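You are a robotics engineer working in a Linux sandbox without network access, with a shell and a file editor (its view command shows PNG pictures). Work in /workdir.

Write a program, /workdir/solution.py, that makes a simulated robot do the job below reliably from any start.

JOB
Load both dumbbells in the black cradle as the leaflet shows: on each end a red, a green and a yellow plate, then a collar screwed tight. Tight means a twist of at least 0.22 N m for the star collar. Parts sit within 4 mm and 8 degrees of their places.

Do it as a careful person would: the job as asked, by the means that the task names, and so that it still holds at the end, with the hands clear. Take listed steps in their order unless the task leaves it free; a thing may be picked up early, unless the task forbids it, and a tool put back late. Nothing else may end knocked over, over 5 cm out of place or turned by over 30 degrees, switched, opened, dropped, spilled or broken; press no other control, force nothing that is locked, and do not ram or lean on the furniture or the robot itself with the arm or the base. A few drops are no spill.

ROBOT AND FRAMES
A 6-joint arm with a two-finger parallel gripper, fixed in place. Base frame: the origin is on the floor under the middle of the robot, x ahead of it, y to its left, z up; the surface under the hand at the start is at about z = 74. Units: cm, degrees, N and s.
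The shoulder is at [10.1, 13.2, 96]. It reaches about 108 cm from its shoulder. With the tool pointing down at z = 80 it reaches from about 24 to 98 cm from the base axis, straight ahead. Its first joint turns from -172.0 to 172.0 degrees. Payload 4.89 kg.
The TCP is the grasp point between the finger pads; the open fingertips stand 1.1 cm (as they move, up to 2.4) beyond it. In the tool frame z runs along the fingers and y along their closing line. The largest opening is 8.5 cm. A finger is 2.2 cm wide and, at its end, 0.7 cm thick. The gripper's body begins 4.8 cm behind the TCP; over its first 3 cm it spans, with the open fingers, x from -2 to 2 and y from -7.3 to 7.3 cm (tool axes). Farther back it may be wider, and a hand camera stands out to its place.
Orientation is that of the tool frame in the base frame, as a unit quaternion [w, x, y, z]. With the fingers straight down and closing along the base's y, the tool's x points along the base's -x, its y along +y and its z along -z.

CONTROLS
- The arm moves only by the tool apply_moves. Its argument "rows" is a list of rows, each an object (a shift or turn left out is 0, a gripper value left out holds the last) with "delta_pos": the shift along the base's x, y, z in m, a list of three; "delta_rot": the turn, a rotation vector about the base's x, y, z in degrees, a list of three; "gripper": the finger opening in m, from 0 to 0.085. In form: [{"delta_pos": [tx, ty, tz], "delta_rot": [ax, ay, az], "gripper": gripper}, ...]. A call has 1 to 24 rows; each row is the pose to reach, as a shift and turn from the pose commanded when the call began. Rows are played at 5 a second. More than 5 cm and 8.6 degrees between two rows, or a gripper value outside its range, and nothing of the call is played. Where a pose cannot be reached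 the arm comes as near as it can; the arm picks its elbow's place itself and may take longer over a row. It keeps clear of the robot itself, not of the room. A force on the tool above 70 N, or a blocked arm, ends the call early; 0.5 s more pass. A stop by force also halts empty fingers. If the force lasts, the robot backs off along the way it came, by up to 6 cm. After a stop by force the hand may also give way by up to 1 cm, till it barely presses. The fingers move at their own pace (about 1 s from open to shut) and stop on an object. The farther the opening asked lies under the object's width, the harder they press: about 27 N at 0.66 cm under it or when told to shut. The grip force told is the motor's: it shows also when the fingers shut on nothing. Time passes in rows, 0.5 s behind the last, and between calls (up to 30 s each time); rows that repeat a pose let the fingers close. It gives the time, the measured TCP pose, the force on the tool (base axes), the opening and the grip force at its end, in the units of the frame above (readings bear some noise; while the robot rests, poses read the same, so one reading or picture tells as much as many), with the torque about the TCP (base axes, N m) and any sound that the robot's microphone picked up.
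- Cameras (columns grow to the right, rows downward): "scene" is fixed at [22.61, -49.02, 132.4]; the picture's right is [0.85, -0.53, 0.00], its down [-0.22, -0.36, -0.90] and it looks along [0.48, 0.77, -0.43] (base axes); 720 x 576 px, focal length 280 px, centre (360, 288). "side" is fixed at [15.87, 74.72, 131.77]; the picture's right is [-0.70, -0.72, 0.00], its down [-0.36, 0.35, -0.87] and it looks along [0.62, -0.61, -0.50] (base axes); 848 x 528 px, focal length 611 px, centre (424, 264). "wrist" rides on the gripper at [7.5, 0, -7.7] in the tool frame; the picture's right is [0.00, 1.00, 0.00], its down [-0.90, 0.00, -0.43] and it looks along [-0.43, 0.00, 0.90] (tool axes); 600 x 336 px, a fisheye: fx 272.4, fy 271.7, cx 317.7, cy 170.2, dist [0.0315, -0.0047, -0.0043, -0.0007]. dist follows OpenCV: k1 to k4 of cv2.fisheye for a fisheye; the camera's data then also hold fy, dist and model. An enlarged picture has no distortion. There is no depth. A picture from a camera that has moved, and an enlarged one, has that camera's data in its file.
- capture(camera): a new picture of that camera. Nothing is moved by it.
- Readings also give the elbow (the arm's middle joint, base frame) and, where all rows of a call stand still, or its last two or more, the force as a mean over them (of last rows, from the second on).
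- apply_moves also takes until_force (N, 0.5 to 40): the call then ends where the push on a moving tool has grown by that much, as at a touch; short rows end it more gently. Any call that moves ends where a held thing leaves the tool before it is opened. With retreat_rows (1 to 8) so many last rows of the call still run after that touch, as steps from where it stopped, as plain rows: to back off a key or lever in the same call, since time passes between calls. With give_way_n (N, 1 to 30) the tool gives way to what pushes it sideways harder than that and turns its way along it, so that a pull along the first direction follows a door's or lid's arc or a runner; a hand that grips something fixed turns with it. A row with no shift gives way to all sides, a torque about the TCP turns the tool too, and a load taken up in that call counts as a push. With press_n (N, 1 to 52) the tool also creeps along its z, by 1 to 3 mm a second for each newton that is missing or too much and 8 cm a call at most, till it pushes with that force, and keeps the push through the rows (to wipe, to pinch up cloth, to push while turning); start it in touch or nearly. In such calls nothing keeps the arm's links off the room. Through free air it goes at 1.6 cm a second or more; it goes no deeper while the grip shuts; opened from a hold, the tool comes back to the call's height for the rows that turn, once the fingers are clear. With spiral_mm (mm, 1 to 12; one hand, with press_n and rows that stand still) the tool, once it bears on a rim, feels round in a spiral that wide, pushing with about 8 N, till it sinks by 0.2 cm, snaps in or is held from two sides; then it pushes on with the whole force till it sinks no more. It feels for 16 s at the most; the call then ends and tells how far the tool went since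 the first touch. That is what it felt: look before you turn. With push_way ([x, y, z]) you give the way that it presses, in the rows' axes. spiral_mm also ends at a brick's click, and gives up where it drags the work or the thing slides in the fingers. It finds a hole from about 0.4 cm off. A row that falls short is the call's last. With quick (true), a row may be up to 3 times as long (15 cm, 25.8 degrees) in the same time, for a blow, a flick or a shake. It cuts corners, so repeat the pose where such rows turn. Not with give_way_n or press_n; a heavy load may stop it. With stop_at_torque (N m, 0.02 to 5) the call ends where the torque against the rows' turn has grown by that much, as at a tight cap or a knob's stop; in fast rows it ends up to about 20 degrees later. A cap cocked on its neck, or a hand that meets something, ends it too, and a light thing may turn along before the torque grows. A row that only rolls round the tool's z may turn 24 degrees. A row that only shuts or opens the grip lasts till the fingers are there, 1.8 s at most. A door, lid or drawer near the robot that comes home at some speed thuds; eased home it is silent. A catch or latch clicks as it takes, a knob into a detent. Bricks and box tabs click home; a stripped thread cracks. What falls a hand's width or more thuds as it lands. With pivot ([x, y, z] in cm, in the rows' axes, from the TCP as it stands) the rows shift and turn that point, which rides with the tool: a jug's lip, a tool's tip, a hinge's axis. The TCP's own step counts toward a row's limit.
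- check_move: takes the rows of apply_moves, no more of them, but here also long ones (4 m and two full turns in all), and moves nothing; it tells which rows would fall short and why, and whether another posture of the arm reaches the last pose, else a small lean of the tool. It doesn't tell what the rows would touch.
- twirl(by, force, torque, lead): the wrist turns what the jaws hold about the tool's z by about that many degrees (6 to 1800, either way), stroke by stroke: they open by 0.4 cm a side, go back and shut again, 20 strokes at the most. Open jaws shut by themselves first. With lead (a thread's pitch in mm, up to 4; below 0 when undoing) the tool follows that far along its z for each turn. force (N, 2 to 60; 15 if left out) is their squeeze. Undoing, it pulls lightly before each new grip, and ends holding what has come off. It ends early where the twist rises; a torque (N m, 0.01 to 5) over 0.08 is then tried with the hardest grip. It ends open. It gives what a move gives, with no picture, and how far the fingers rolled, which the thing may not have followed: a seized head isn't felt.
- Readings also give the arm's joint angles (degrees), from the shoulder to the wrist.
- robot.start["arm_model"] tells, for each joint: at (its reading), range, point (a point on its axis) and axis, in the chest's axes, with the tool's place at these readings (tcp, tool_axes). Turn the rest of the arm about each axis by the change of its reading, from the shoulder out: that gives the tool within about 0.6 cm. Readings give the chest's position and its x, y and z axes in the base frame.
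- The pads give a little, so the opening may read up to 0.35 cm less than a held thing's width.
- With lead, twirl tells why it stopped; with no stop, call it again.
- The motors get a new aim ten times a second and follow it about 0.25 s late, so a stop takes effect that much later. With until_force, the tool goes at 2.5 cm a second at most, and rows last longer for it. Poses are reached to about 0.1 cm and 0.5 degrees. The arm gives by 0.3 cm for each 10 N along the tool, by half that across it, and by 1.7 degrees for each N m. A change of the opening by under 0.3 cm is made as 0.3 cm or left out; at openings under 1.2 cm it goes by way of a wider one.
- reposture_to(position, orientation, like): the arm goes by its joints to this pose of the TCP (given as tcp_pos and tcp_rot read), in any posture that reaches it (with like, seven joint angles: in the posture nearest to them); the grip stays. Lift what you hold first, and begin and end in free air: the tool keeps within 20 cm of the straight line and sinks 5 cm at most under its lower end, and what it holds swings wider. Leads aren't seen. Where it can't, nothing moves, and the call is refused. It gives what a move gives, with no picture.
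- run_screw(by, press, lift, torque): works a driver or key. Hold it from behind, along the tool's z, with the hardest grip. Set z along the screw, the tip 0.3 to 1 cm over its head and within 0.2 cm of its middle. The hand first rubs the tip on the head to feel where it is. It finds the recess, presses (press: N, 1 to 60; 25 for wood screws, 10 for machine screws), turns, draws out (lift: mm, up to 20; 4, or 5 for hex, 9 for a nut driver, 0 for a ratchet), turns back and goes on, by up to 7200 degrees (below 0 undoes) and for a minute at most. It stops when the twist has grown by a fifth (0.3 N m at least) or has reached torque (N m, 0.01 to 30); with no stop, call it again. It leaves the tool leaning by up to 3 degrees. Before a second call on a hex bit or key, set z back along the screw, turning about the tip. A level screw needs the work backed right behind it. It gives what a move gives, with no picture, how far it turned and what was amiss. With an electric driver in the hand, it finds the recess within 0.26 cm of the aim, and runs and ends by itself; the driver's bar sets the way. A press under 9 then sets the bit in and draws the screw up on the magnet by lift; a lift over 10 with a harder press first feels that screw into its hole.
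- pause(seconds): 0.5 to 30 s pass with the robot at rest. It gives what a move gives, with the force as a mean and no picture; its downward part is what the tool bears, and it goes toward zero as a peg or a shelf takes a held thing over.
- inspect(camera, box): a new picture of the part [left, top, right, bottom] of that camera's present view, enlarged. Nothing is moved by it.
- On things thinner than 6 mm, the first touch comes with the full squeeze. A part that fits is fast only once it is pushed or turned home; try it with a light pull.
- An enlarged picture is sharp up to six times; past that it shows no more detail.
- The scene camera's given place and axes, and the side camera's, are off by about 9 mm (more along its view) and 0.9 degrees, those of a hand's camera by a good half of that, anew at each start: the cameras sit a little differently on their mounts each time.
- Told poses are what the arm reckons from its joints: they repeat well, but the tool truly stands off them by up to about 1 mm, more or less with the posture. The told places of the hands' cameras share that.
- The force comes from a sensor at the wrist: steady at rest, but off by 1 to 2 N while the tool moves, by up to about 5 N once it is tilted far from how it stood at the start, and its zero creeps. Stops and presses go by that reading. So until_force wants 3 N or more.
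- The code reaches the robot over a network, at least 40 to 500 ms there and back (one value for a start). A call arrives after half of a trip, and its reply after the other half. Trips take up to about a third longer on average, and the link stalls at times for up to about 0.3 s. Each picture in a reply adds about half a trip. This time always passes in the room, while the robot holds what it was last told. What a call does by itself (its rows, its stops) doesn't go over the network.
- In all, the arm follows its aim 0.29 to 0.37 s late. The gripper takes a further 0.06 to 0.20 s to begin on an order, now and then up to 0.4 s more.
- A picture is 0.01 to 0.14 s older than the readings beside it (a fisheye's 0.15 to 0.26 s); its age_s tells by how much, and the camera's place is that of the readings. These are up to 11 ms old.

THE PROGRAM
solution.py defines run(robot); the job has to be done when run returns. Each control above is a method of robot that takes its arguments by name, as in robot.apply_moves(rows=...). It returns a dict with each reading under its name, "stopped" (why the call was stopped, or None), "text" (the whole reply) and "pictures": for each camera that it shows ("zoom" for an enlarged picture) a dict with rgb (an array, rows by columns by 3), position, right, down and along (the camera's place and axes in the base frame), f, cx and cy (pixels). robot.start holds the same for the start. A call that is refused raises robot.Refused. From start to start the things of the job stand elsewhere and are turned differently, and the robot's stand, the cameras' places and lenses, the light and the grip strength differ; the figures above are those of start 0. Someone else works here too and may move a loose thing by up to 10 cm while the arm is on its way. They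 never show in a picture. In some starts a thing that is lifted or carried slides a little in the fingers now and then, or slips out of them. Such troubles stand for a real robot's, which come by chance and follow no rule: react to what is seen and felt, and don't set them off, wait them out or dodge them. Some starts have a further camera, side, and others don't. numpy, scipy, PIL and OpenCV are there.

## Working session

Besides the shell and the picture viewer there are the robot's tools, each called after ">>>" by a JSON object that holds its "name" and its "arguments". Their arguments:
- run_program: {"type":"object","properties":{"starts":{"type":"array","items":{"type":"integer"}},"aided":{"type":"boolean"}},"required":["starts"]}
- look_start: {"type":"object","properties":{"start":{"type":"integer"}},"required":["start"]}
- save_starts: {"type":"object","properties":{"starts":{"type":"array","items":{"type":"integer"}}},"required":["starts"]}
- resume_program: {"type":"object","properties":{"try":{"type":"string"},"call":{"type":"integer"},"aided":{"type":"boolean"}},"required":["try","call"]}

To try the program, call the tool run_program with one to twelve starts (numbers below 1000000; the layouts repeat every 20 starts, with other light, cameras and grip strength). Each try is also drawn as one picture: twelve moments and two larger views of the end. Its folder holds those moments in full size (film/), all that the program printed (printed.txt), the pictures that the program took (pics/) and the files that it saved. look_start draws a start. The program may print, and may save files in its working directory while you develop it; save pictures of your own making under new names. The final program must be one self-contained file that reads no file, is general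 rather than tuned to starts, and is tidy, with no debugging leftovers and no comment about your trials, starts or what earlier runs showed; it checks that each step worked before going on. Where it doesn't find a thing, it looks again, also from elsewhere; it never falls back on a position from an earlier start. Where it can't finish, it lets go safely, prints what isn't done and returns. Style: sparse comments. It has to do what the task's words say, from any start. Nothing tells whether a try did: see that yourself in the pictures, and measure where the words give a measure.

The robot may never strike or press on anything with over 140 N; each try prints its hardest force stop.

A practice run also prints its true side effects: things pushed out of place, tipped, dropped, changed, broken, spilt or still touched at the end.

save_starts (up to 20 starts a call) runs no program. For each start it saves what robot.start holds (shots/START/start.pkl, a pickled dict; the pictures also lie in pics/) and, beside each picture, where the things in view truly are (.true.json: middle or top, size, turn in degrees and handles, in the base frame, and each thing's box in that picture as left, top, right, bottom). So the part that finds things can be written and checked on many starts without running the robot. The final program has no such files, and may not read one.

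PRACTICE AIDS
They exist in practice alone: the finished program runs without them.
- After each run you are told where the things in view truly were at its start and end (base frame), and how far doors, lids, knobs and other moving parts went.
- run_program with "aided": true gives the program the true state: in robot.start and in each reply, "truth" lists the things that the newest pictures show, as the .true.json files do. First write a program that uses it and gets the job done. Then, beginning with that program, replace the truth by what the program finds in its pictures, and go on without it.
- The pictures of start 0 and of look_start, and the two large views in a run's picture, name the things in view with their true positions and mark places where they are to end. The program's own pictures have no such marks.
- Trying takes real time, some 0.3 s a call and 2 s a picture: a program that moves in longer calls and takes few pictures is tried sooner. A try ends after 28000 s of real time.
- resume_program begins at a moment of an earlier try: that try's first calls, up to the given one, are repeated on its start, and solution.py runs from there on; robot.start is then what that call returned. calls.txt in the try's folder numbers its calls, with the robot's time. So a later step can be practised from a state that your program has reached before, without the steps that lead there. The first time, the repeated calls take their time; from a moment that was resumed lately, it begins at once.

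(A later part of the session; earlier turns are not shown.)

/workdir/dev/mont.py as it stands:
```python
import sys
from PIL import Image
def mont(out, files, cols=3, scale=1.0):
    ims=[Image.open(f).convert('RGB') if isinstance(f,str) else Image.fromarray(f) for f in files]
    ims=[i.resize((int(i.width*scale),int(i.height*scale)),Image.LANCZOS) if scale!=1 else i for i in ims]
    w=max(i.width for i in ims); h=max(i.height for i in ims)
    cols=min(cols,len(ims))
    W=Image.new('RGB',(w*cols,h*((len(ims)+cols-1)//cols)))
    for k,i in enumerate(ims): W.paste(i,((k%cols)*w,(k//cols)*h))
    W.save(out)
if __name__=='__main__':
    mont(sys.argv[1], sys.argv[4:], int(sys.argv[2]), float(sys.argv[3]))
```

View /tmp/m.png

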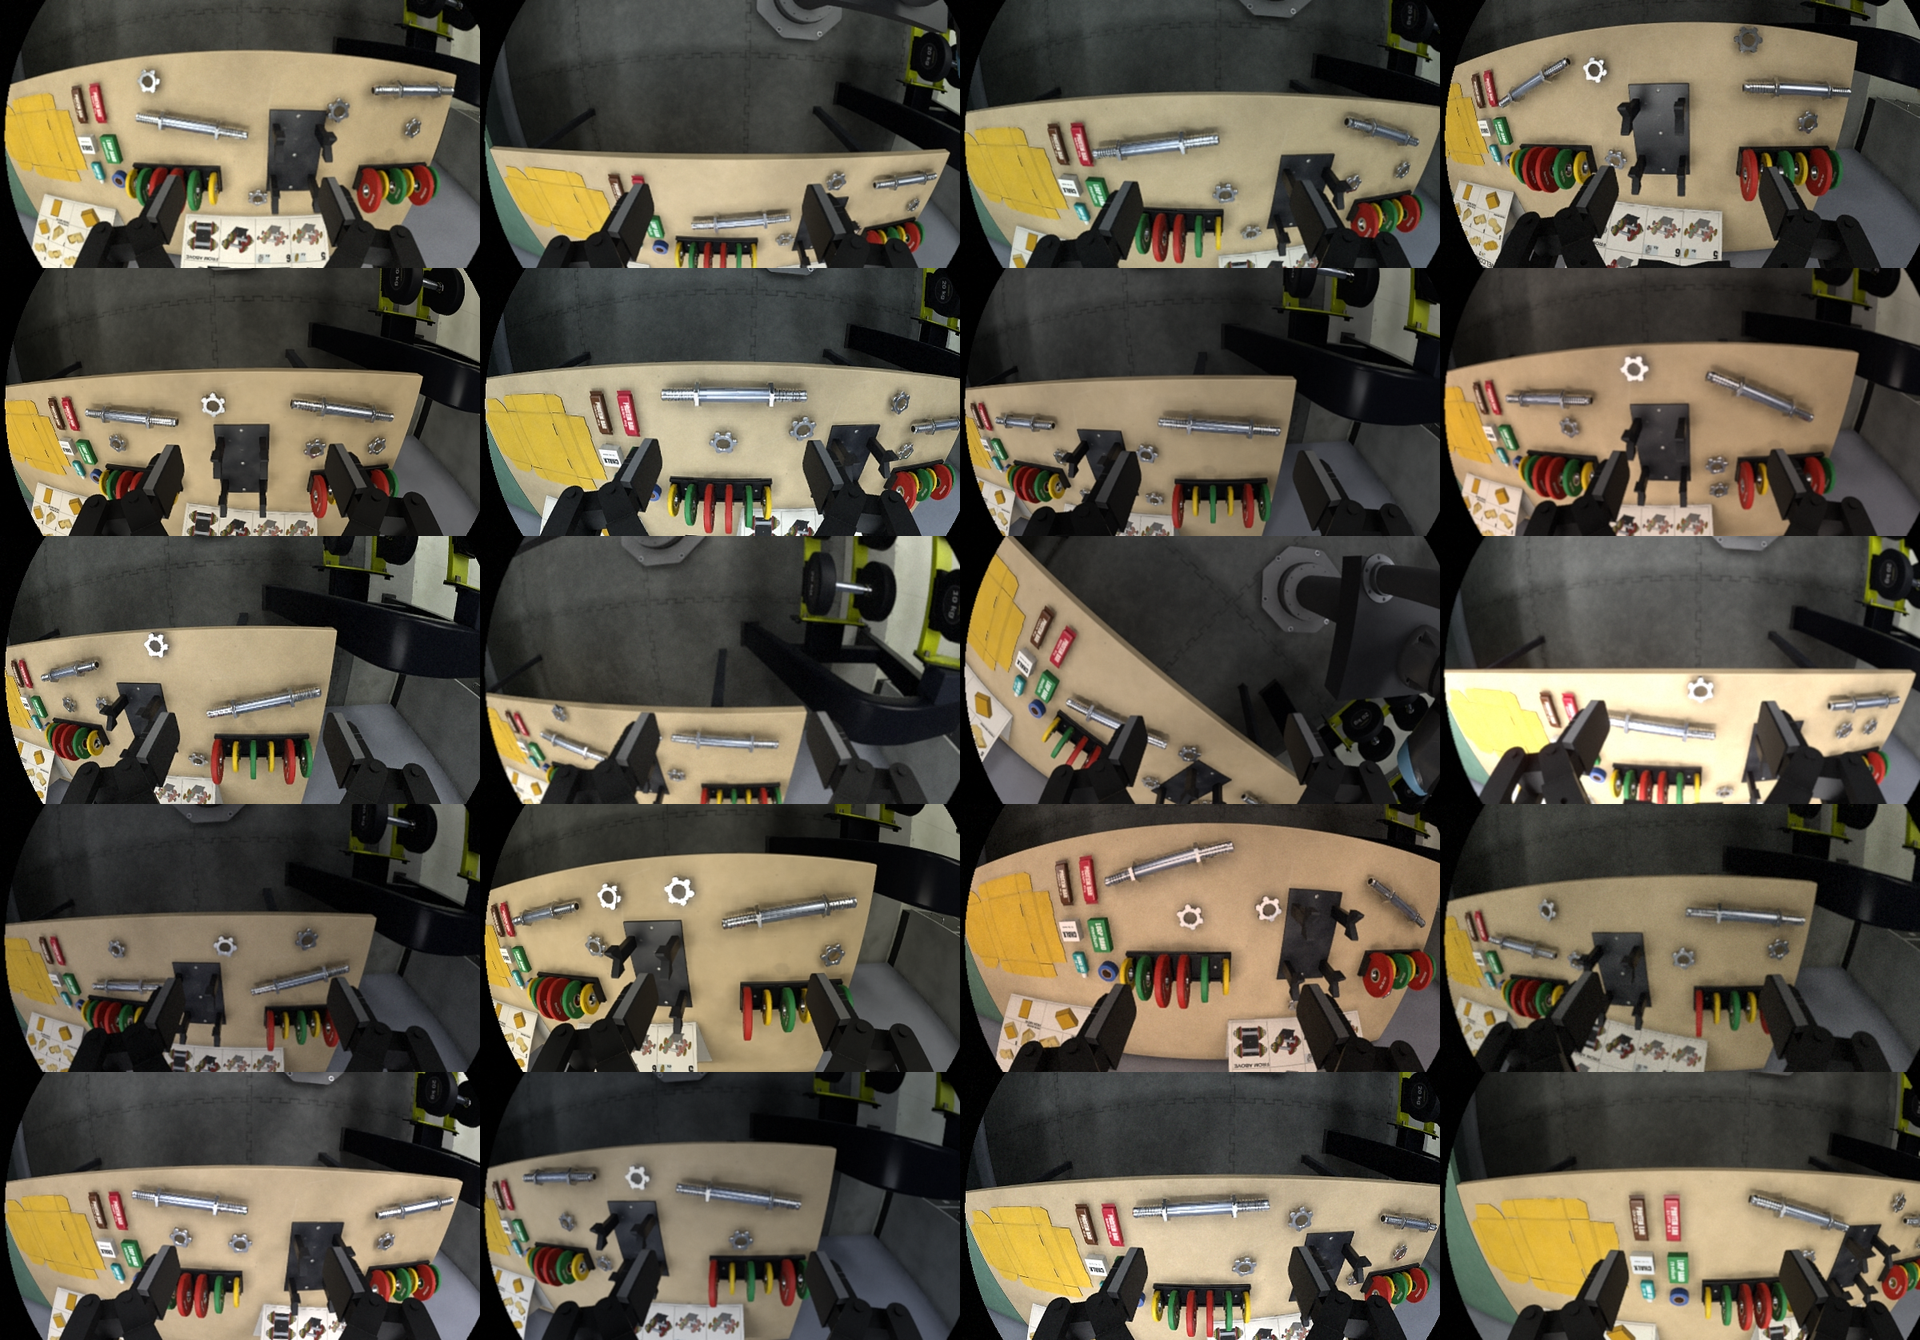

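```bash
cd /workdir; python3 dev/mont.py /tmp/m.png 5 0.55 $(for i in $(seq 0 19); do ls shots/$i/pics/*scene.png; done); cat dev/fitcr.py; python3 -c "
import numpy as np; print(np.load('dev/cr2.npy').round(3))"; cat dev/ex3.py dev/ex4.py | head -120
```

```text
from vis0 import *
import pickle
from mont import mont
np.set_printoptions(precision=3,suppress=True,linewidth=150)
S=pickle.load(open('../runs/004_start0/shots.pkl','rb'))
Vs=[View(s['pictures']['zoom']) for s in S if s['name']=='z']
imgs=[np.sqrt(v.rgb.astype(np.float32).mean(2)/255) for v in Vs]
imgs=[(v.rgb.astype(np.float32).mean(2)/255) for v in Vs]
names='x y z yaw Lx Ly th px py sx sy h1 bx by h2 h3 bi'.split()
def model(q):
    x,y,z,yaw,Lx,Ly,th,px,py,sx,sy,h1,bx,by,h2,h3,bi=q[:17]
    parts=[box([0,0,th/2],[Lx,Ly,th])]
    for i in (-1,1):
        for j in (-1,1):
            parts.append(box([i*px,j*py,(h1+th)/2],[sx,sy,h1-th]))
            for k in (-1,1):
                parts.append(np.array([[i*px+k*a,j*py+e*by/2,h] for a,h in [(0,h1),(bx,h1),(bx,h2),(bi,h2),(0,h3)] for e in (-1,1)]))
    R=Rot.from_euler('z',yaw,degrees=True).as_matrix()
    return [p@R.T+[x,y,z] for p in parts],q[17:]
x0=[79.5,7,74,0,22,12,.6,7,4.4,2.6,1.6,8.5,2.6,1.4,12,9.8,2.1,0,0,0,0,0,0]
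sig=np.array([1,1,0,1,1,1,0,1,1,0,0,0,0,0,1,0,0]+[1]*6,float)
x,sc=fit(model,x0,sig,Vs,imgs,[30,20,15,10],.1,verbose=True)
sig=np.array([1,1,0,1]+[1]*13+[1]*6,float)
x,sc=fit(model,x,sig,Vs,imgs,[10,6,6,4,3,3,2],.1,verbose=True)
print(dict(zip(names,x.round(2).tolist())),x[17:])
np.save('cr.npy',x)
mont('../pics/m.png',[draw(v,*model(x)) for v in [Vs[i] for i in (0,1,4,5,8,10)]],3,1)
[ 7.9022e+01  7.0620e+00  7.4209e+01 -1.8000e-02  2.2919e+01  1.2925e+01
  3.8300e-01  6.9920e+00  4.8940e+00  2.6850e+00  1.4740e+00  7.6350e+00
  2.6760e+00  1.5640e+00  1.0586e+01  8.3620e+00  2.2140e+00  1.8900e-01
 -3.5000e-01 -1.6970e+00 -3.2000e-01 -1.7200e-01 -4.9800e-01]
def truth(a, near, rad=4):
    r = a.robot.capture(camera='side')
    for t in r['truth']:
        if np.linalg.norm(np.array(t['centre'])-near) < rad: print('   T', t['name'], t['centre'], t['yaw'], t['tilt'], t['size'])
def snap(a, p, half=60, cam='side'):
    c = a.robot.start['pictures'][cam]
    d = np.array(p)-c['position']; u = d@c['right']/(d@c['along'])*c['f']+c['cx']; v = d@c['down']/(d@c['along'])*c['f']+c['cy']
    return a.robot.inspect(camera=cam, box=[int(u-half*1.5),int(v-half),int(u+half*1.5),int(v+half)])
ZB=84.7
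def run(robot):
    a = Arm(robot)
    for (x,y,yaw),bx in (((70.7,-17.1,-10.5),86),((60.5,36.4,5.5),72)):
        R = rot(Z,yaw+90)@DOWN
        a.go([x,y,100],R,grip=6); a.go([x,y,76.9],hold=1); a.show('at bar')
        a.go(grip=0,hold=3); a.show('gripped')
        a.go([x,y,92],hold=2); a.show('lifted')
        a.go([bx,7,92],rot(Z,90)@DOWN,hold=2); a.show('over')
        a.go([bx,7,86.5],hold=2); a.show('near')
        for k in range(5):
            a.go(a.p-[0,0,.3],hold=2); a.show('down')
            if a.last['wrist_force'][2]>1: break
        a.go(grip=6,hold=3); a.show('open')
        a.go([bx,7,100]); truth(a,[bx,7,ZB])
    snap(a,[79,7,83])
    plates={'r':([26.5,44.1],[-21.3,-25.7],80.35,5.75,1.4,2.8,7.45),'g':([35.3,48.5],[-16.9,-30.1],79.55,4.95,1.3,1.9,11.0),'y':([30.9,39.7],[-12.5,-34.5],78.55,3.95,1.1,1.8,11.8)}
    for col in 'rgy':
        L,Rr,zc,rad,th,rt,rel=plates[col]
        for i,bx in enumerate((86,72)):
          for sgn,ys in ((1,L),(-1,Rr)):
            y=ys[i]; R=rot(Y,-12)@DOWN
            off=np.array([0,0,rt+1.5])-R@[0,0,0.9]
            c=np.array([86.5,y,zc])
            a.go(c+off+[-2,0,14],R,grip=3.0); a.go(c+off+[0,0,5]); a.go(c+off,step=2,hold=1); a.show(col+' at plate')
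            a.go(grip=0,hold=3); a.show('gripped')
            a.go(a.p+[0,0,13],hold=2); a.show('lifted')
            t=np.array([bx,7+sgn*15,ZB])
            a.go(t+off+[0,0,8]); a.go(t+off,hold=2); a.show('before')
            if i==0 and sgn==1: snap(a,t,50); robot.inspect(camera='wrist', box=[170,60,466,300])
            for d in (13.6,13.0,12.3,rel) if i==0 else (rel,):
                a.go(np.array([bx,7+sgn*d,ZB])+off,step=.5,hold=2,until_force=8); a.show('in %.1f'%d)
            if i==0 and sgn==1: snap(a,t,50)
            a.go(grip=th+.7,hold=3); a.show('open')
            a.go(a.p+[0,0,6],step=2)
            truth(a,[bx,7+sgn*9,ZB],4)
            if col!='r':
                R2=rot(X,-sgn*25)@R
                tip=lambda d,h: np.array([bx,7+sgn*d,ZB+h])-R2@[0,0,2.4]
                a.go(tip(14.5,8),R2,grip=0); a.go(tip(14.5,2.0),hold=2); a.show('behind')
                a.go(tip(9,2.0),step=.4,until_force=8); a.show('pushed'); print('  tip',(np.array(a.last['tcp_pos'])+R2@[0,0,2.4]-[bx,7,ZB]).round(2))
                if i==0 and sgn==1: snap(a,t,50)
                a.go(a.p+[0,sgn*1,0]); a.go(a.p+[0,0,8])
                truth(a,[bx,7,ZB],13)
            a.go(a.p+[0,0,4])
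    snap(a,[79,7,83])
def run(robot):
    a = Arm(robot); robot.capture(camera='side')
    plates={'g':([35.3,48.5],[-16.9,-30.1],79.55,4.95,1.3,2.4,11.0),'y':([30.9,39.7],[-12.5,-34.5],78.55,3.95,1.1,1.8,11.8)}
    bx=86
    for col in 'gy':
        L,Rr,zc,rad,th,rt,rel=plates[col]
        for sgn,ys in ((1,L),(-1,Rr)):
            y=ys[0]; R=rot(Y,-12)@DOWN
            off=np.array([0,0,rt+1.5])-R@[0,0,0.9]
            c=np.array([86.5,y,zc])
            a.go(c+off+[-2,0,14],R,grip=3.0); a.sync(); a.go(c+off+[0,0,5]); a.go(c+off,step=2,hold=1); a.show(col+' at plate')
            a.go(grip=0,hold=3); a.show('gripped')
            a.go(a.p+[0,0,13])
            t=np.array([bx,7+sgn*15,ZB])
            a.go(t+off+[0,0,8]); a.go(t+off,hold=2); a.show('before'); truth(a,t,2)
            for d in (13.0,rel+.4,rel):
                a.go(np.array([bx,7+sgn*d,ZB])+off,step=.5,hold=2); a.show('in %.1f'%d); truth(a,[bx,7+sgn*10,ZB],4)
            a.go(grip=th+.7,hold=3); a.show('open')
            a.go(a.p+[0,0,6],step=2)
            truth(a,[bx,7+sgn*10,ZB],4)
            seat=9.45 if col=='g' else 10.55
            if sgn==1:
                R2=rot(X,-sgn*25)@R
                tip=lambda d,h: np.array([bx,7+sgn*(d+.65),ZB+h])-R2@[0,0,2.4]
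                a.go(tip(14,8),R2,grip=0); a.go(tip(13,1.6),hold=2); a.show('behind')
                for d in np.arange(rel+th/2,seat-.5,-.4):
                    a.go(tip(d,1.6),step=.2,hold=2); a.show('push %.1f'%d); truth(a,[bx,7+sgn*10,ZB],4)
            else:
                R2=rot(Y,-12)@rot(X,-sgn*30)@rot(Z,-90*sgn)@DOWN
                tip=lambda d,h: np.array([bx,7+sgn*d,ZB+h])-R2@[-1.1,0,2.3]
                a.go(tip(14,8),R2,grip=3.2); a.go(tip(13,.6),hold=2); a.show('behind')
                for d in np.arange(rel+th/2,seat-.5,-.4):
                    a.go(tip(d,.6),step=.2,hold=2); a.show('straddle %.1f'%d); truth(a,[bx,7+sgn*10,ZB],4)
            snap(a,t)
            a.go(a.p+[0,sgn*1,0]); a.go(a.p+[0,0,12]); truth(a,[bx,7,ZB],13)
    a.go([70,10,100],DOWN,grip=7)
```

View /tmp/m.png

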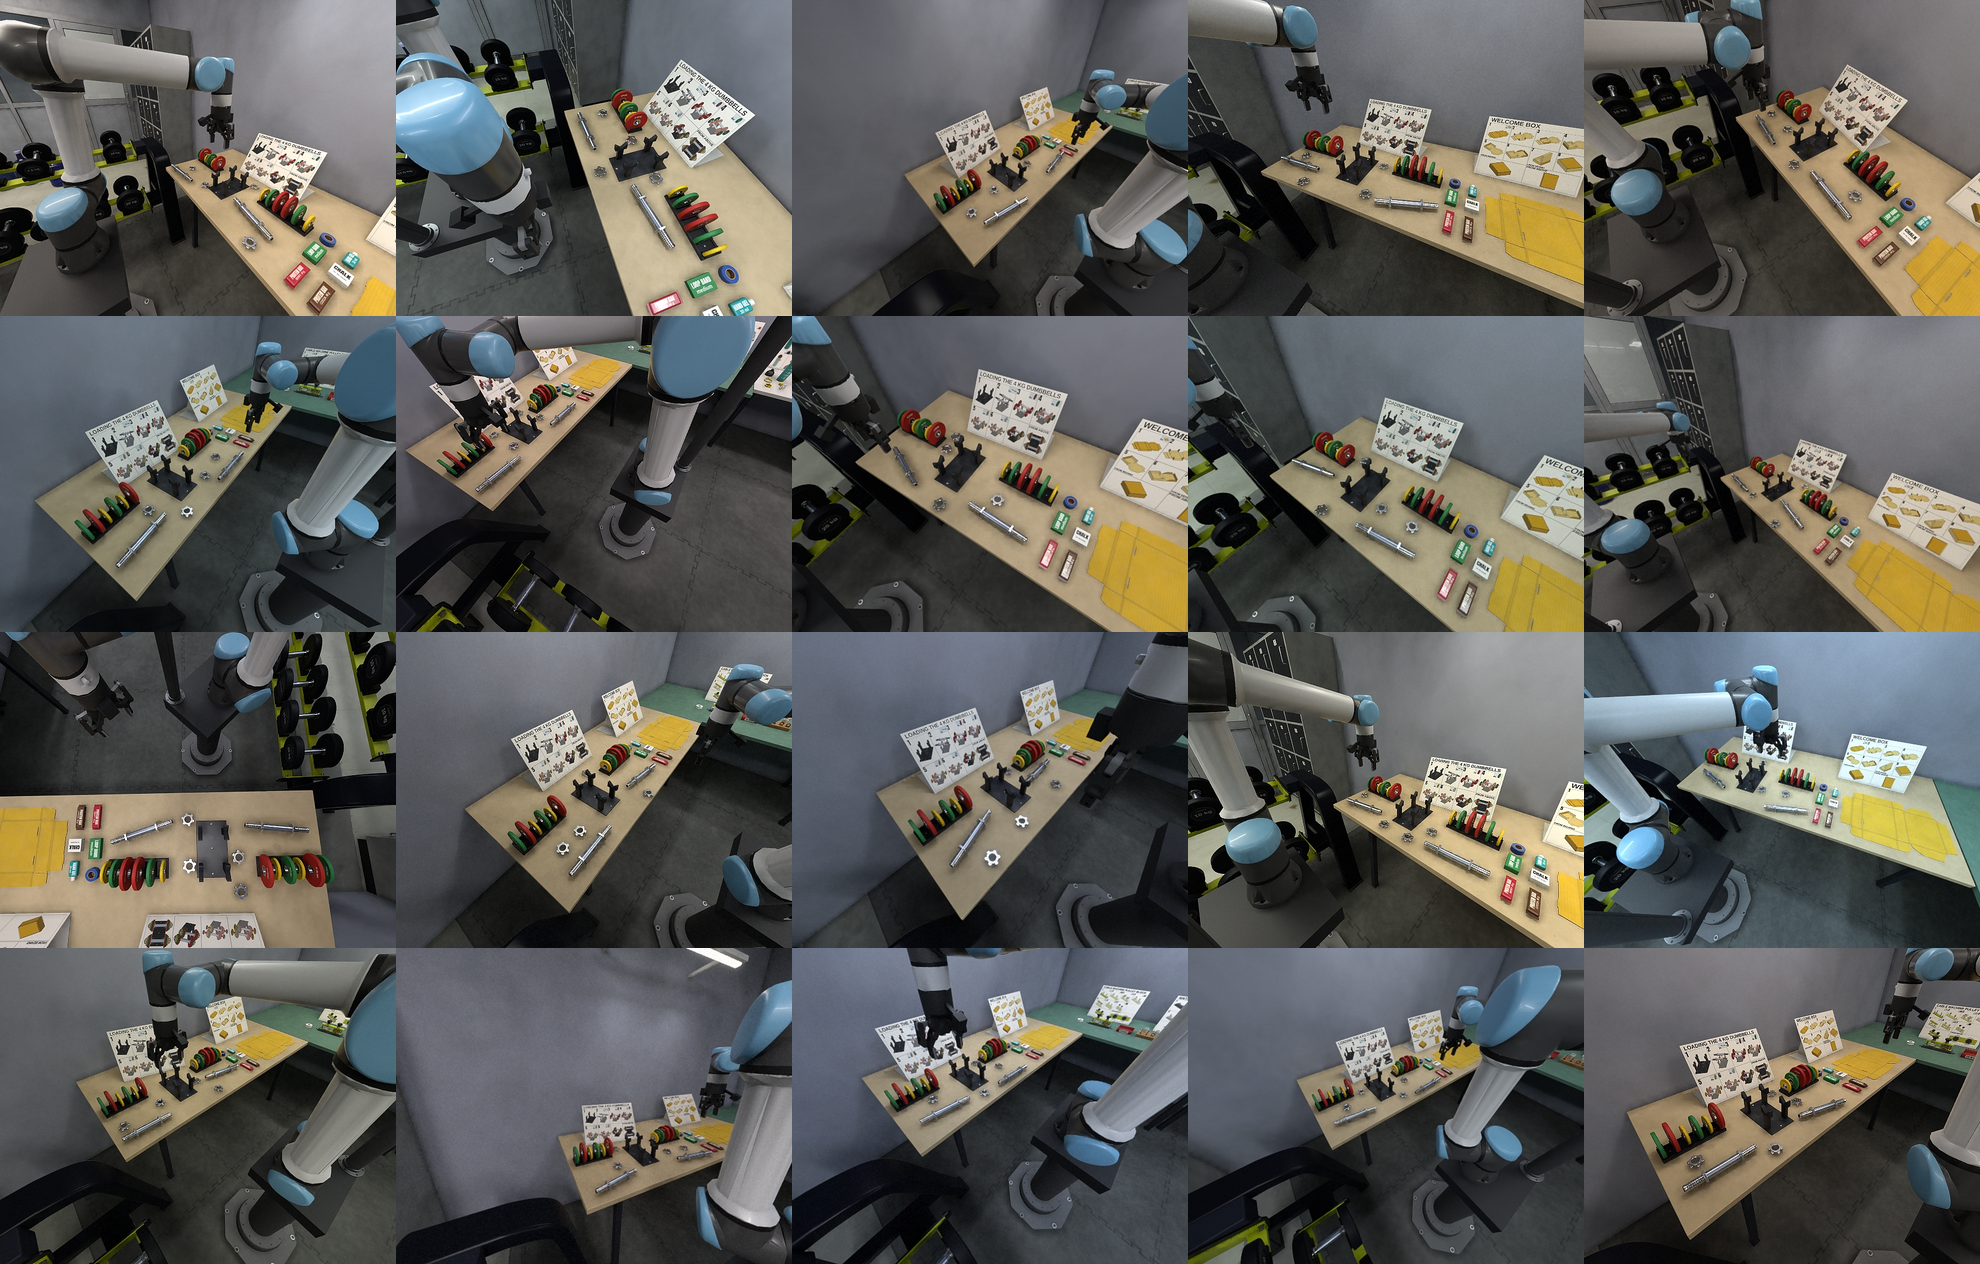

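```bash
mkdir -p /workdir/src; cd /workdir/src; cat > a_base.py <<'E'
"""Loads two dumbbells in their cradle: bars, red, green and yellow plates, then the collars.

Lengths are in cm, angles in degrees. All work is done in the bench frame: its origin is on the
table top under the middle of the cradle, x points away from the robot and y runs along the bars.
"""
from dataclasses import dataclass

import cv2
import numpy as np
from scipy import ndimage
from scipy.spatial.transform import Rotation

X, Y, Z = np.eye(3)
DOWN = np.diag([-1.0, 1.0, -1.0])
TABLE_GUESS = 74.0
CAMERA_AT = np.array([7.5, 0.0, -7.7])
CAMERA_TILT = 25.5

BAR_X, AXIS_Z = 7.0, 10.5
BAR_HALF, FLANGE_D, BAR_LYING_Z = 13.1, 6.8, 2.1
RACK_X, RACK_Y, RACK_FLOOR = 7.5, (19.5, 41.5), 0.6
COLLAR_H, COLLAR_TIPS, COLLAR_FLATS = 1.8, 5.75, 5.2
COLLAR_START, COLLAR_SEAT, PITCH = 13.25, 11.5, 0.6


@dataclass(frozen=True)
class Plate:
    colour: str
    radius: float
    thick: float
    seat: float
    release: float
    tips: float


RED = Plate('red', 5.75, 1.4, 7.5, 7.5, 2.8)
GREEN = Plate('green', 4.95, 1.3, 8.85, 11.0, 2.4)
YELLOW = Plate('yellow', 3.95, 1.1, 10.05, 11.9, 1.8)
PLATES = (RED, GREEN, YELLOW)


class Trouble(Exception):
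    """A step did not work out."""


def vec(*values):
    return np.array(values, float)


def unit(v):
    return v / (np.linalg.norm(v) + 1e-12)


def rot(axis, degrees):
    return Rotation.from_rotvec(unit(np.asarray(axis, float)) * degrees, degrees=True).as_matrix()


def turn_between(a, b):
    return Rotation.from_matrix(b @ a.T).as_rotvec(degrees=True)


def wrap(angle, period):
    return (angle + period / 2) % period - period / 2


class Frame:
    def __init__(self, origin=(0, 0, TABLE_GUESS), yaw=0.0):
        self.origin, self.yaw, self.R = np.array(origin, float), yaw, rot(Z, yaw)

    def local(self, p):
        return (np.asarray(p, float) - self.origin) @ self.R

    def world(self, p):
        return np.asarray(p, float) @ self.R.T + self.origin

    def moved(self, shift, yaw=0.0):
        return Frame(self.world(shift), self.yaw + yaw)


E
cat > b_view.py <<'E'
# ---------------------------------------------------------------- pictures

class View:
    """A picture with its camera, placed in a frame; eye is the camera's mounting error."""

    def __init__(self, picture, frame, eye=np.zeros(6)):
        self.rgb = np.ascontiguousarray(picture['rgb'])
        self.h, self.w = self.rgb.shape[:2]
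        u, _, vt = np.linalg.svd(np.array([picture[k] for k in ('right', 'down', 'along')], float))
        self.told = frame.local(picture['position']), u @ vt @ frame.R
        self.f = vec(picture['f'], picture.get('fy', picture['f']))
        self.centre = vec(picture['cx'], picture['cy']) - 0.5
        self.dist = picture['dist'] if picture.get('model') == 'fisheye' else None
        self.mount(eye)

    def mount(self, eye):
        place, axes = self.told
        self.place = place + eye[:3] @ axes
        self.axes = Rotation.from_rotvec(eye[3:], degrees=True).as_matrix().T @ axes

    def project(self, points):
        q = (np.asarray(points, float) - self.place) @ self.axes.T
        if self.dist is None:
            return q[..., :2] / np.maximum(q[..., 2:], 1e-2) * self.f + self.centre
        r = np.hypot(q[..., 0], q[..., 1]) + 1e-9
        t = np.arctan2(r, q[..., 2])
        bent = t * (1 + t * t * np.polyval(self.dist[::-1], np.minimum(t, 1.4) ** 2))
        return q[..., :2] * (bent / r)[..., None] * self.f + self.centre

    def inside(self, uv, margin=0):
        return ((uv >= margin) & (uv <= vec(self.w, self.h) - 1 - margin)).all(-1)

    def read(self, image, points):
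        """Values of an image of this view at a 2-D array of points; zero outside."""
        uv = np.clip(self.project(points), -1e4, 1e4).astype(np.float32)
        return cv2.remap(image, uv[..., 0], uv[..., 1], cv2.INTER_LINEAR)


def channels(rgb, blur=0.7):
    return cv2.GaussianBlur(rgb.astype(np.float32), (0, 0), blur).transpose(2, 0, 1) + 6


def ramp(value, low, high):
    return np.clip((value - low) / (high - low), 0, 1).astype(np.float32)


def colour_map(rgb, colour):
    r, g, b = channels(rgb)
    if colour == 'red':
        return ramp(r / np.maximum(g, b), 1.6, 2.2)
    if colour == 'green':
        return ramp(g / np.maximum(r, 0.9 * b), 1.15, 1.5)
    return ramp(np.minimum(r, g) / b, 1.9, 2.8) * ramp(g / r, 0.55, 0.68)


def grid(xs, ys, z):
    x, y = np.meshgrid(xs, ys, indexing='ij')
    return np.dstack([x, y, np.full_like(x, z)])


def find_bench(pictures, frame=Frame()):
    """Rough bench frame from the two rows of plates and the dark cradle between them."""
    xs, ys, half = np.arange(-40.0, 170), np.arange(-150.0, 151), 50
    red, green, dark, light = np.zeros((4, len(xs), len(ys)), np.float32)
    for picture in pictures:
        view = View(picture, frame)
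        value = channels(view.rgb)[0]
        level = np.percentile(value, 92)
        red += view.read(colour_map(view.rgb, 'red'), grid(xs, ys, 7.0))
        green += view.read(colour_map(view.rgb, 'green'), grid(xs, ys, 6.0))
        dark += view.read(ramp(value / level, 0.6, 0.35), grid(xs, ys, 0.5))
        light += view.read(ramp(value / level, 0.45, 0.7), grid(xs, ys, 0.0))
    maps = [m / len(pictures) for m in (red, green, dark, light)]
    cells = grid(np.arange(-half, half + 1.0), np.arange(-half, half + 1.0), 0)
    best = 0.0, None
    for yaw in np.arange(-90.0, 90.1, 2.5):
        x, y, _ = (cells @ rot(Z, yaw)).transpose(2, 0, 1)

        def mean(image, region):
            return np.maximum(cv2.filter2D(image, -1, region.astype(np.float32) / region.sum()), 0)

        score = mean(maps[2], (abs(x) < 11) & (abs(y) < 6)) ** 2
        score *= mean(maps[3], (x > -22) & (x < 12) & (abs(y) < 16) & ((abs(y) > 8) | (x < -13)))
        for side in (-1, 1):
            rack = (abs(x - RACK_X) < 4) & (side * y > RACK_Y[0] - 1) & (side * y < RACK_Y[1] + 1)
            score *= np.sqrt(mean(maps[0], rack) * mean(maps[1], rack))
        i, j = np.unravel_index(score.argmax(), score.shape)
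        if score[i, j] > best[0]:
            best = float(score[i, j]), frame.moved((xs[i], ys[j], 0), yaw)
    return best


E
cat > ../dev/lib.py <<'E'
import glob,json,pickle,sys,time,os
for _f in sorted(glob.glob('/workdir/src/[a-y]_*.py')): exec(compile(open(_f).read(),_f,'exec'))
np.set_printoptions(precision=2,suppress=True,linewidth=170)
def true_frame(i):
    T={}
    for f in glob.glob(f'/workdir/shots/{i%20}/pics/*.true.json'):
        for t in json.load(open(f))['things']: T[(t['name'],tuple(t['centre']))]=t
    P=np.array([t['centre'][:2] for t in T.values() if 'plate' in t['name']])
    m=P.mean(0); u=np.linalg.svd(P-m)[2][0]; u*=np.sign(u[1]); yaw=np.degrees(np.arctan2(-u[0],u[1]))
    return Frame([*(m-7.5*np.array([u[1],-u[0]])),74],yaw), list(T.values())
def mont(out,ims,cols,sc=1):
    ims=[cv2.resize(np.ascontiguousarray(i if i.ndim==3 else np.dstack([i]*3)),None,fx=sc,fy=sc,interpolation=cv2.INTER_AREA if sc<1 else cv2.INTER_CUBIC) for i in ims]
    ims=[i if i.dtype==np.uint8 else np.clip(i*255,0,255).astype(np.uint8) for i in ims]
    h=max(i.shape[0] for i in ims); w=max(i.shape[1] for i in ims); rows=-(-len(ims)//cols)
    M=np.zeros((rows*h,cols*w,3),np.uint8)
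    for k,i in enumerate(ims): M[k//cols*h:k//cols*h+i.shape[0],k%cols*w:k%cols*w+i.shape[1]]=i
    cv2.imwrite(out,M[...,::-1])
E
cd ../dev; cat > t1.py <<'E'
from lib import *
for i in range(20):
    d=pickle.load(open(f'../shots/{i}/start.pkl','rb')); F,_=true_frame(i); out=[]
    for cams in (['scene'],['wrist'],['scene','wrist'],['scene','wrist','side']):
        t=time.time(); s,f=find_bench([d['pictures'][c] for c in cams])
        out.append('%.4f %s %.1f'%(s,F.local(f.origin)[:2].round(1),f.yaw-F.yaw) if f else 'none')
    print(i,' | '.join(out),'%.1f'%(time.time()-t))
E
python3 t1.py
```

```text
0 0.0623 [1. 2.] 0.0 | 0.0438 [-1. -0.] -5.0 | 0.0465 [0. 1.] 0.0 | 0.0580 [0. 1.] 0.0 1.3
1 0.0470 [1. 2.] 0.0 | 0.0274 [-3. -1.] 0.0 | 0.0322 [-1.  1.] 0.0 | 0.0448 [-2.  0.] 0.0 1.2
2 0.0597 [-1. -1.] 0.0 | 0.0455 [-1.  1.] 0.0 | 0.0533 [-1.  0.] 0.0 | 0.0563 [-1.  0.] 2.5 1.2
3 0.0482 [1. 0.] -7.5 | 0.0462 [-2.  0.] 0.0 | 0.0474 [-1.  0.] 0.0 | 0.0571 [-1. -1.] 0.0 1.2
4 0.0587 [-2. -1.] 0.0 | 0.0222 [-3.  1.] 0.0 | 0.0361 [-2. -1.] 0.0 | 0.0426 [-2. -0.] 0.0 1.2
5 0.0552 [-1. -1.] 0.0 | 0.0352 [-1. -0.] 0.0 | 0.0501 [-1. -1.] 0.0 | 0.0598 [-1. -1.] 0.0 1.2
6 0.0429 [ 2. -0.] 0.0 | 0.0400 [-1. -0.] 2.5 | 0.0391 [ 0. -0.] 0.0 | 0.0492 [ 0. -0.] 0.0 1.2
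7 0.0436 [1. 0.] 0.0 | 0.0340 [0. 0.] 5.0 | 0.0405 [0. 1.] 0.0 | 0.0536 [0. 0.] 0.0 1.3
8 0.0464 [-2.  1.] 0.0 | 0.0359 [-1.  0.] 2.5 | 0.0440 [-1.  0.] 0.0 | 0.0524 [-1.  0.] 0.0 1.2
9 0.0546 [-1. -1.] -5.0 | 0.0009 [-11.   1.] -12.5 | 0.0195 [-3. -0.] 0.0 | 0.0331 [-3. -0.] 0.0 1.3
10 0.0289 [-0.4  1.6] -0.0 | 0.0000 [-30.1 -12.6] 45.0 | 0.0130 [-0.4  1.6] -0.0 | 0.0236 [-0.4  0.1] -0.0 1.3
11 0.0527 [0. 0.] 0.0 | 0.0154 [-4.  2.] 0.0 | 0.0283 [-2.  1.] 0.0 | 0.0381 [-1.  1.] 0.0 1.3
12 0.0530 [-2. -0.] 0.0 | 0.0346 [ 0. -0.] -5.0 | 0.0426 [-1. -0.] 0.0 | 0.0564 [-1. -0.] 0.0 1.3
13 0.0374 [2. 0.] -7.5 | 0.0249 [-1.  0.] 2.5 | 0.0345 [ 0. -1.] 0.0 | 0.0495 [-1. -1.] 0.0 1.2
14 0.0447 [ 0. -1.] -5.0 | 0.0607 [-1.  2.] 0.0 | 0.0502 [-1.  0.] 0.0 | 0.0595 [0. 0.] -5.0 1.2
15 0.0447 [-1. -1.] 0.0 | 0.0230 [-1. -1.] 0.0 | 0.0339 [-1. -1.] 0.0 | 0.0466 [-1. -1.] 0.0 1.2
16 0.0589 [2. 0.] 0.0 | 0.0371 [0. 0.] 5.0 | 0.0476 [0. 0.] 2.5 | 0.0560 [-1.  0.] 0.0 1.2
17 0.0390 [-3. -0.] 0.0 | 0.0382 [-1. -1.] 2.5 | 0.0373 [-3. -0.] 0.0 | 0.0492 [-2. -0.] 0.0 1.2
18 0.0396 [-2.  2.] 0.0 | 0.0355 [-1.  1.] 0.0 | 0.0424 [-1.  1.] 0.0 | 0.0456 [-1. -1.] 0.0 1.2
19 0.0444 [-1. -0.] 0.0 | 0.0469 [0. 2.] -5.0 | 0.0438 [0. 1.] -5.0 | 0.0529 [0. 1.] -5.0 1.2
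```

```bash
cd /workdir/src; cat > e_arm.py <<'E'
# ---------------------------------------------------------------- arm

def fingertip(opening):
    """How far the fingertips stand beyond the TCP."""
    return 2.4 - 5.7 * (1 - np.sqrt(1 - ((opening / 2 - 0.62) / 5.7) ** 2))


def hand(yaw, lean=0.0, roll=0.0):
    """Tool axes: fingers down, leaning so that the camera rises (lean) or sideways (roll)."""
    return rot(Z, yaw) @ rot(Y, lean) @ rot(X, roll) @ DOWN


def split_yaw(R):
    _, _, z, w = Rotation.from_matrix(R @ DOWN).as_quat()
    yaw = wrap(np.degrees(2 * np.arctan2(z, w)), 360)
    return yaw, Rotation.from_matrix(rot(Z, -yaw) @ R @ DOWN).as_rotvec()


def blend(a, b, t):
    """Orientation between a and b that never winds the wrist through its back."""
    (yaw_a, swing_a), (yaw_b, swing_b) = split_yaw(a), split_yaw(b)
    swing = Rotation.from_rotvec(swing_a + t * (swing_b - swing_a)).as_matrix()
    return rot(Z, yaw_a + t * (yaw_b - yaw_a)) @ swing @ DOWN


class Kinematics:
    def __init__(self, start):
        model = start['arm_model']
        self.used = [i for i, axis in enumerate(model['axis']) if np.any(axis)]
        chest = np.array(start['chest axes'], float).T
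        origin = np.array(start['chest position'], float)
        self.zero = np.array(model['at'])[self.used]
        self.low, self.high = np.array(model['range'])[self.used].T + [[6], [-6]]
        self.points = np.array(model['point'])[self.used] @ chest.T + origin
        self.axes = np.array([unit(chest @ model['axis'][i]) for i in self.used])
        self.tcp, self.tool = chest @ model['tcp'] + origin, chest @ np.array(model['tool_axes']).T

    def forward(self, q):
        turns = Rotation.from_rotvec(self.axes * (q - self.zero)[:, None], degrees=True).as_matrix()
        R, t, points, axes = np.eye(3), np.zeros(3), [], []
        for turn, point, axis in zip(turns, self.points, self.axes):
            points.append(R @ point + t)
            axes.append(R @ axis)
            R, t = R @ turn, t + R @ (point - turn @ point)
        return R @ self.tcp + t, R @ self.tool, np.array(points), np.array(axes)

    def inverse(self, p, R, q):
        for _ in range(40):
            tcp, tool, points, axes = self.forward(q)
            error = np.r_[p - tcp, 30 * np.radians(turn_between(tool, R))]
            if np.linalg.norm(error) < 0.05:
                return q
            J = np.r_[np.cross(axes, tcp - points).T, 30 * axes.T]
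            step = np.degrees(np.linalg.solve(J.T @ J + 0.5 * np.eye(len(q)), J.T @ error))
            q = np.clip(q + step * min(1, 25 / abs(step).max()), self.low, self.high)
        return None


class Arm:
    """Moves the tool in the bench frame. p and R are the pose aimed at, at and axes the measured one."""

    def __init__(self, robot):
        self.robot, self.frame, self.eye = robot, Frame(), np.zeros(6)
        self.kinematics = Kinematics(robot.start)
        self.read(robot.start)
        self.sync()

    def read(self, reply):
        self.reply = reply
        w, x, y, z = reply['tcp_rot']
        self.at = self.frame.local(reply['tcp_pos'])
        self.axes = self.frame.R.T @ Rotation.from_quat([x, y, z, w]).as_matrix()
        self.force = np.array(reply.get('mean force', reply['wrist_force'])) @ self.frame.R
        self.torque = np.array(reply['ft_torque']) @ self.frame.R
        self.opening = reply['gripper_width']

    def sync(self):
        self.p, self.R = self.at.copy(), self.axes.copy()

    def use_frame(self, frame):
        self.frame = frame
        self.read(self.reply)
        self.sync()

    def joints(self, p, R):
        """Joint angles for a pose, or None where it is out of easy reach."""
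        p, R = self.frame.world(p), self.frame.R @ R
        q = self.kinematics.zero.copy()
        tcp, tool = self.kinematics.forward(q)[:2]
        q[0] += np.degrees(np.arctan2(p[1], p[0]) - np.arctan2(tcp[1], tcp[0]))
        q[-1] += q[0] - self.kinematics.zero[0] - split_yaw(R)[0] + split_yaw(tool)[0]
        q = self.kinematics.inverse(p, R, q)
        return q if q is not None and q[2] < 148 else None

    def play(self, poses, **options):
        """Plays (p, R, opening) poses; tells whether all of them ran."""
        for first in range(0, len(poses), 24):
            chunk, rows = poses[first:first + 24], []
            for p, R, opening in chunk:
                rows.append({'delta_pos': (self.frame.R @ (p - self.p) / 100).tolist(),
                             'delta_rot': (self.frame.R @ turn_between(self.R, R)).tolist()})
                if opening is not None:
                    rows[-1]['gripper'] = opening / 100
            self.read(self.robot.apply_moves(rows=rows, **options))
            if self.reply['stopped']:
                self.sync()
                return False
            self.p, self.R = chunk[-1][:2]
        return True

    def line(self, start, end, opening=None, step=4.0):
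        """Rows from one (p, R) to another, easing in and out."""
        (p0, R0), (p1, R1) = start, end
        turn = sum(np.linalg.norm(turn_between(blend(R0, R1, t), blend(R0, R1, t + 0.25)))
                   for t in (0, 0.25, 0.5, 0.75))
        length = max(np.linalg.norm(p1 - p0) / step, turn / 7.5)
        count = int(np.ceil(length + (1.5 if length > 1.5 else 1e-6)))
        speed = np.minimum(np.minimum(np.arange(count) + 1, count - np.arange(count)) / 2, 1)
        return [(p0 + t * (p1 - p0), blend(R0, R1, t), opening) for t in np.cumsum(speed) / speed.sum()]

    def move(self, p=None, R=None, opening=None, step=4.0, rest=0, **options):
        end = self.p if p is None else np.array(p, float), self.R if R is None else R
        poses = self.line((self.p, self.R), end, opening, step)
        return self.play(poses + poses[-1:] * rest, **options)

    def picture(self, box=None):
        """A new wrist picture, whole or enlarged."""
        if box is None:
            reply = self.robot.capture(camera='wrist')
        else:
            reply = self.robot.inspect(camera='wrist', box=box)
        return reply['pictures']['wrist' if box is None else 'zoom']


E
cat > ../dev/dbg.py <<'E'
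import pickle as _pk, time as _time
class Spy:
    def __init__(s, robot):
        s.r=robot; s.start=robot.start; s.Refused=robot.Refused; s.n=0; s.last=robot.start; s.tag=''; s.calls=0
        _pk.dump(robot.start,open('start.pkl','wb'))
    def __getattr__(s,name):
        f=getattr(s.r,name)
        def g(**kw):
            r=f(**kw); s.calls+=1
            if r.get('pictures'):
                d={k:v for k,v in r.items() if k!='text'}; d['state']={k:v for k,v in s.last.items() if k not in('pictures','text','arm_model')}; d['tag']=s.tag; d['kw']=kw; d['call']=s.calls
                d['pictures']={k:dict(v,rgb=cv2.imencode('.png',v['rgb'])[1]) for k,v in r['pictures'].items()}
                _pk.dump(d,open('shot_%03d.pkl'%s.n,'wb')); s.n+=1
            if 'tcp_pos' in r: s.last=r
            if r.get('stopped') or r.get('sound'): print('  [call %d t=%s] stopped: %s sound: %s'%(s.calls,r.get('clock'),r.get('stopped'),r.get('sound')),flush=True)
            return r
        return g
E
cat > ../dev/survey.py <<'E'
def look_pose(target, distance, yaw, tilt):
    R = hand(yaw, CAMERA_TILT - 11 - tilt)
    way = rot(Z, yaw) @ rot(Y, -tilt) @ -Z
    return target - distance * way - R @ CAMERA_AT, R
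ZOOM=[190,0,446,230]
def run(robot):
    robot=Spy(robot); arm=Arm(robot); t0=_time.time()
    s,f=find_bench(list(robot.start['pictures'].values())); arm.use_frame(f); print(s,f.origin,f.yaw)
    arm.move(arm.p*[1,1,0]+[0,0,32],opening=8.5)
    for tag,t,d,yaw,tilt in [('top',(0,0,0),45,0,15),('side',(-8,-29,0),40,0,15),('cal',(0,0,5),32,90,40),('cal',(0,0,5),32,70,10),('cal',(0,0,5),34,0,45),('cal',(0,0,5),32,-70,10),('cal',(0,0,5),32,-90,40),('side',(-8,29,0),40,0,15),('back',(10,0,0),38,0,15),('front',(-14,0,0),38,0,10),('rack',(7.5,30,5),30,0,25),('rack',(7.5,-30,5),30,0,25)]:
        p,R=look_pose(vec(*t),d,yaw,tilt); q=arm.joints(p,R); print(tag,p.round(1),q if q is None else q.round(0))
        if q is None: continue
        arm.move(p,R,rest=2); robot.tag=tag; print('   ',np.round(arm.reply['joint angles']),(arm.at-arm.p).round(2),arm.force.round(1))
        arm.picture(ZOOM)
        if tag!='cal': arm.picture()
    print('wall',_time.time()-t0)
E
cd ..; cat src/[a-y]_*.py dev/dbg.py dev/survey.py > solution.py; cd dev; cat > t2.py <<'E'
from lib import *
exec(open('survey.py').read())
class R: pass
for i in (0,9,10,2):
    r=R(); r.start=pickle.load(open(f'../shots/{i}/start.pkl','rb')); arm=Arm(r); arm.use_frame(true_frame(i)[0])
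    for tag,t,d,yaw,tilt in [('top',(0,0,0),45,0,15),('side',(-8,-29,0),40,0,15),('cal',(0,0,5),32,90,40),('cal',(0,0,5),32,70,10),('cal',(0,0,5),34,0,45),('cal',(0,0,5),32,-70,10),('cal',(0,0,5),32,-90,40),('side',(-8,29,0),40,0,15),('back',(10,0,0),38,0,15),('front',(-14,0,0),38,0,10),('rack',(7.5,30,5),30,0,25),('rack',(7.5,-30,5),30,0,25)]:
        p,Rr=look_pose(vec(*t),d,yaw,tilt); t0=time.time(); q=arm.joints(p,Rr); print(i,tag,p.round(1),q if q is None else q.round(0),round(time.time()-t0,3))
E
python3 t2.py
```

```text
0 top [-4.1  0.  35.8] [-5. 26. 65. 91. 90. -5.] 0.002
0 side [-10.8 -29.   31. ] [-31.  22.  78. 100.  90. -31.] 0.001
0 cal [ -0.  -10.5  25.8] [ -21.   36.   65.   91.   66. -113.] 0.001
0 cal [ 0.5  1.2 28.2] [ -3.  35.  61.  95.  94. -73.] 0.001
0 cal [-13.7   0.   26.2] [ -8.   6. 118. 155.  86.  -7.] 0.001
0 cal [ 0.5 -1.2 28.2] [-7. 34. 62. 94. 86. 63.] 0.001
0 cal [-0.  10.5 25.8] [ 11.  42.  56.  93. 115. 102.] 0.001
0 side [-10.8  29.   31. ] [19. 30. 65. 96. 90. 19.] 0.001
0 back [ 7.7  0.  29.1] [-5. 46. 42. 88. 90. -5.] 0.001
0 front [-13.7   0.   29.2] [-6. 16. 87. 98. 90. -6.] 0.001
0 rack [ 3.6 30.  26. ] [ 18.  47.  47. 104.  93.  17.] 0.001
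0 rack [  3.6 -30.   26. ] [-28.  38.  63. 110.  85. -27.] 0.001
9 top [-4.1  0.  35.8] [-5. 34. 52. 87. 90. -5.] 0.001
9 side [-10.8 -29.   31. ] [-29.  28.  68.  97.  90. -29.] 0.001
9 cal [ -0.  -10.5  25.8] [ -20.   43.   52.   86.   66. -112.] 0.001
9 cal [ 0.5  1.2 28.2] [ -2.  44.  46.  89.  94. -72.] 0.001
9 cal [-13.7   0.   26.2] [ -7.  13. 110. 153.  86.  -6.] 0.001
9 cal [ 0.5 -1.2 28.2] [-7. 43. 48. 89. 86. 63.] 0.001
9 cal [-0.  10.5 25.8] [ 10.  50.  41.  86. 115. 101.] 0.001
9 side [-10.8  29.   31. ] [18. 37. 54. 92. 90. 18.] 0.001
9 back [ 7.7  0.  29.1] [-4. 60. 15. 76. 90. -4.] 0.001
9 front [-13.7   0.   29.2] [-6. 23. 77. 96. 90. -6.] 0.001
9 rack [ 3.6 30.  26. ] [17. 57. 29. 96. 93. 16.] 0.001
9 rack [  3.6 -30.   26. ] [-26.  46.  49. 105.  85. -26.] 0.001
10 top [-4.1  0.  35.8] [-63.  21.  71.  93.  90. -18.] 0.001
10 side [-10.8 -29.   31. ] [-88.  26.  71.  98.  90. -43.] 0.001
10 cal [ -0.  -10.5  25.8] [ -77.   37.   62.   84.   69. -125.] 0.001
10 cal [ 0.5  1.2 28.2] [-59.  30.  70.  99.  94. -84.] 0.001
10 cal [-13.7   0.   26.2] [-72.   1. 123. 152.  77. -24.] 0.001
10 cal [ 0.5 -1.2 28.2] [-64.  30.  68.  96.  87.  51.] 0.001
10 cal [-0.  10.5 25.8] [-45.  31.  74. 106. 115.  90.] 0.001
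10 side [-10.8  29.   31. ] [-37.  17.  84. 101.  90.   8.] 0.001
10 back [ 7.7  0.  29.1] [-60.  40.  52.  93.  90. -15.] 0.001
10 front [-13.7   0.   29.2] [-65.  12.  92. 100.  92. -20.] 0.001
10 rack [ 3.6 30.  26. ] [-37.  33.  70. 114.  91.   8.] 0.001
10 rack [  3.6 -30.   26. ] [-83.  42.  56. 106.  84. -38.] 0.001
2 top [-4.1  0.  35.8] [-21.  12.  84.  96.  90. -21.] 0.001
2 side [-10.8 -29.   31. ] [-48.  19.  81. 101.  90. -48.] 0.001
2 cal [ -0.  -10.5  25.8] [ -36.   28.   75.   88.   70. -129.] 0.001
2 cal [ 0.5  1.2 28.2] [-16.  20.  83. 104.  94. -86.] 0.001
2 cal [-13.7   0.   26.2] [-33.  -9. 132. 149.  74. -29.] 0.001
2 cal [ 0.5 -1.2 28.2] [-22.  21.  82. 100.  87.  48.] 0.001
2 cal [-0.  10.5 25.8] [ -0.  22.  88. 111. 115.  90.] 0.001
2 side [-10.8  29.   31. ] [  8.   8.  95. 104.  90.   8.] 0.001
2 back [ 7.7  0.  29.1] [-17.  29.  69.  99.  90. -17.] 0.001
2 front [-13.7   0.   29.2] [-24.   3. 102. 101.  92. -24.] 0.001
2 rack [ 3.6 30.  26. ] [  8.  25.  84. 119.  91.   8.] 0.001
2 rack [  3.6 -30.   26. ] [-42.  34.  70. 111.  83. -42.] 0.001
```

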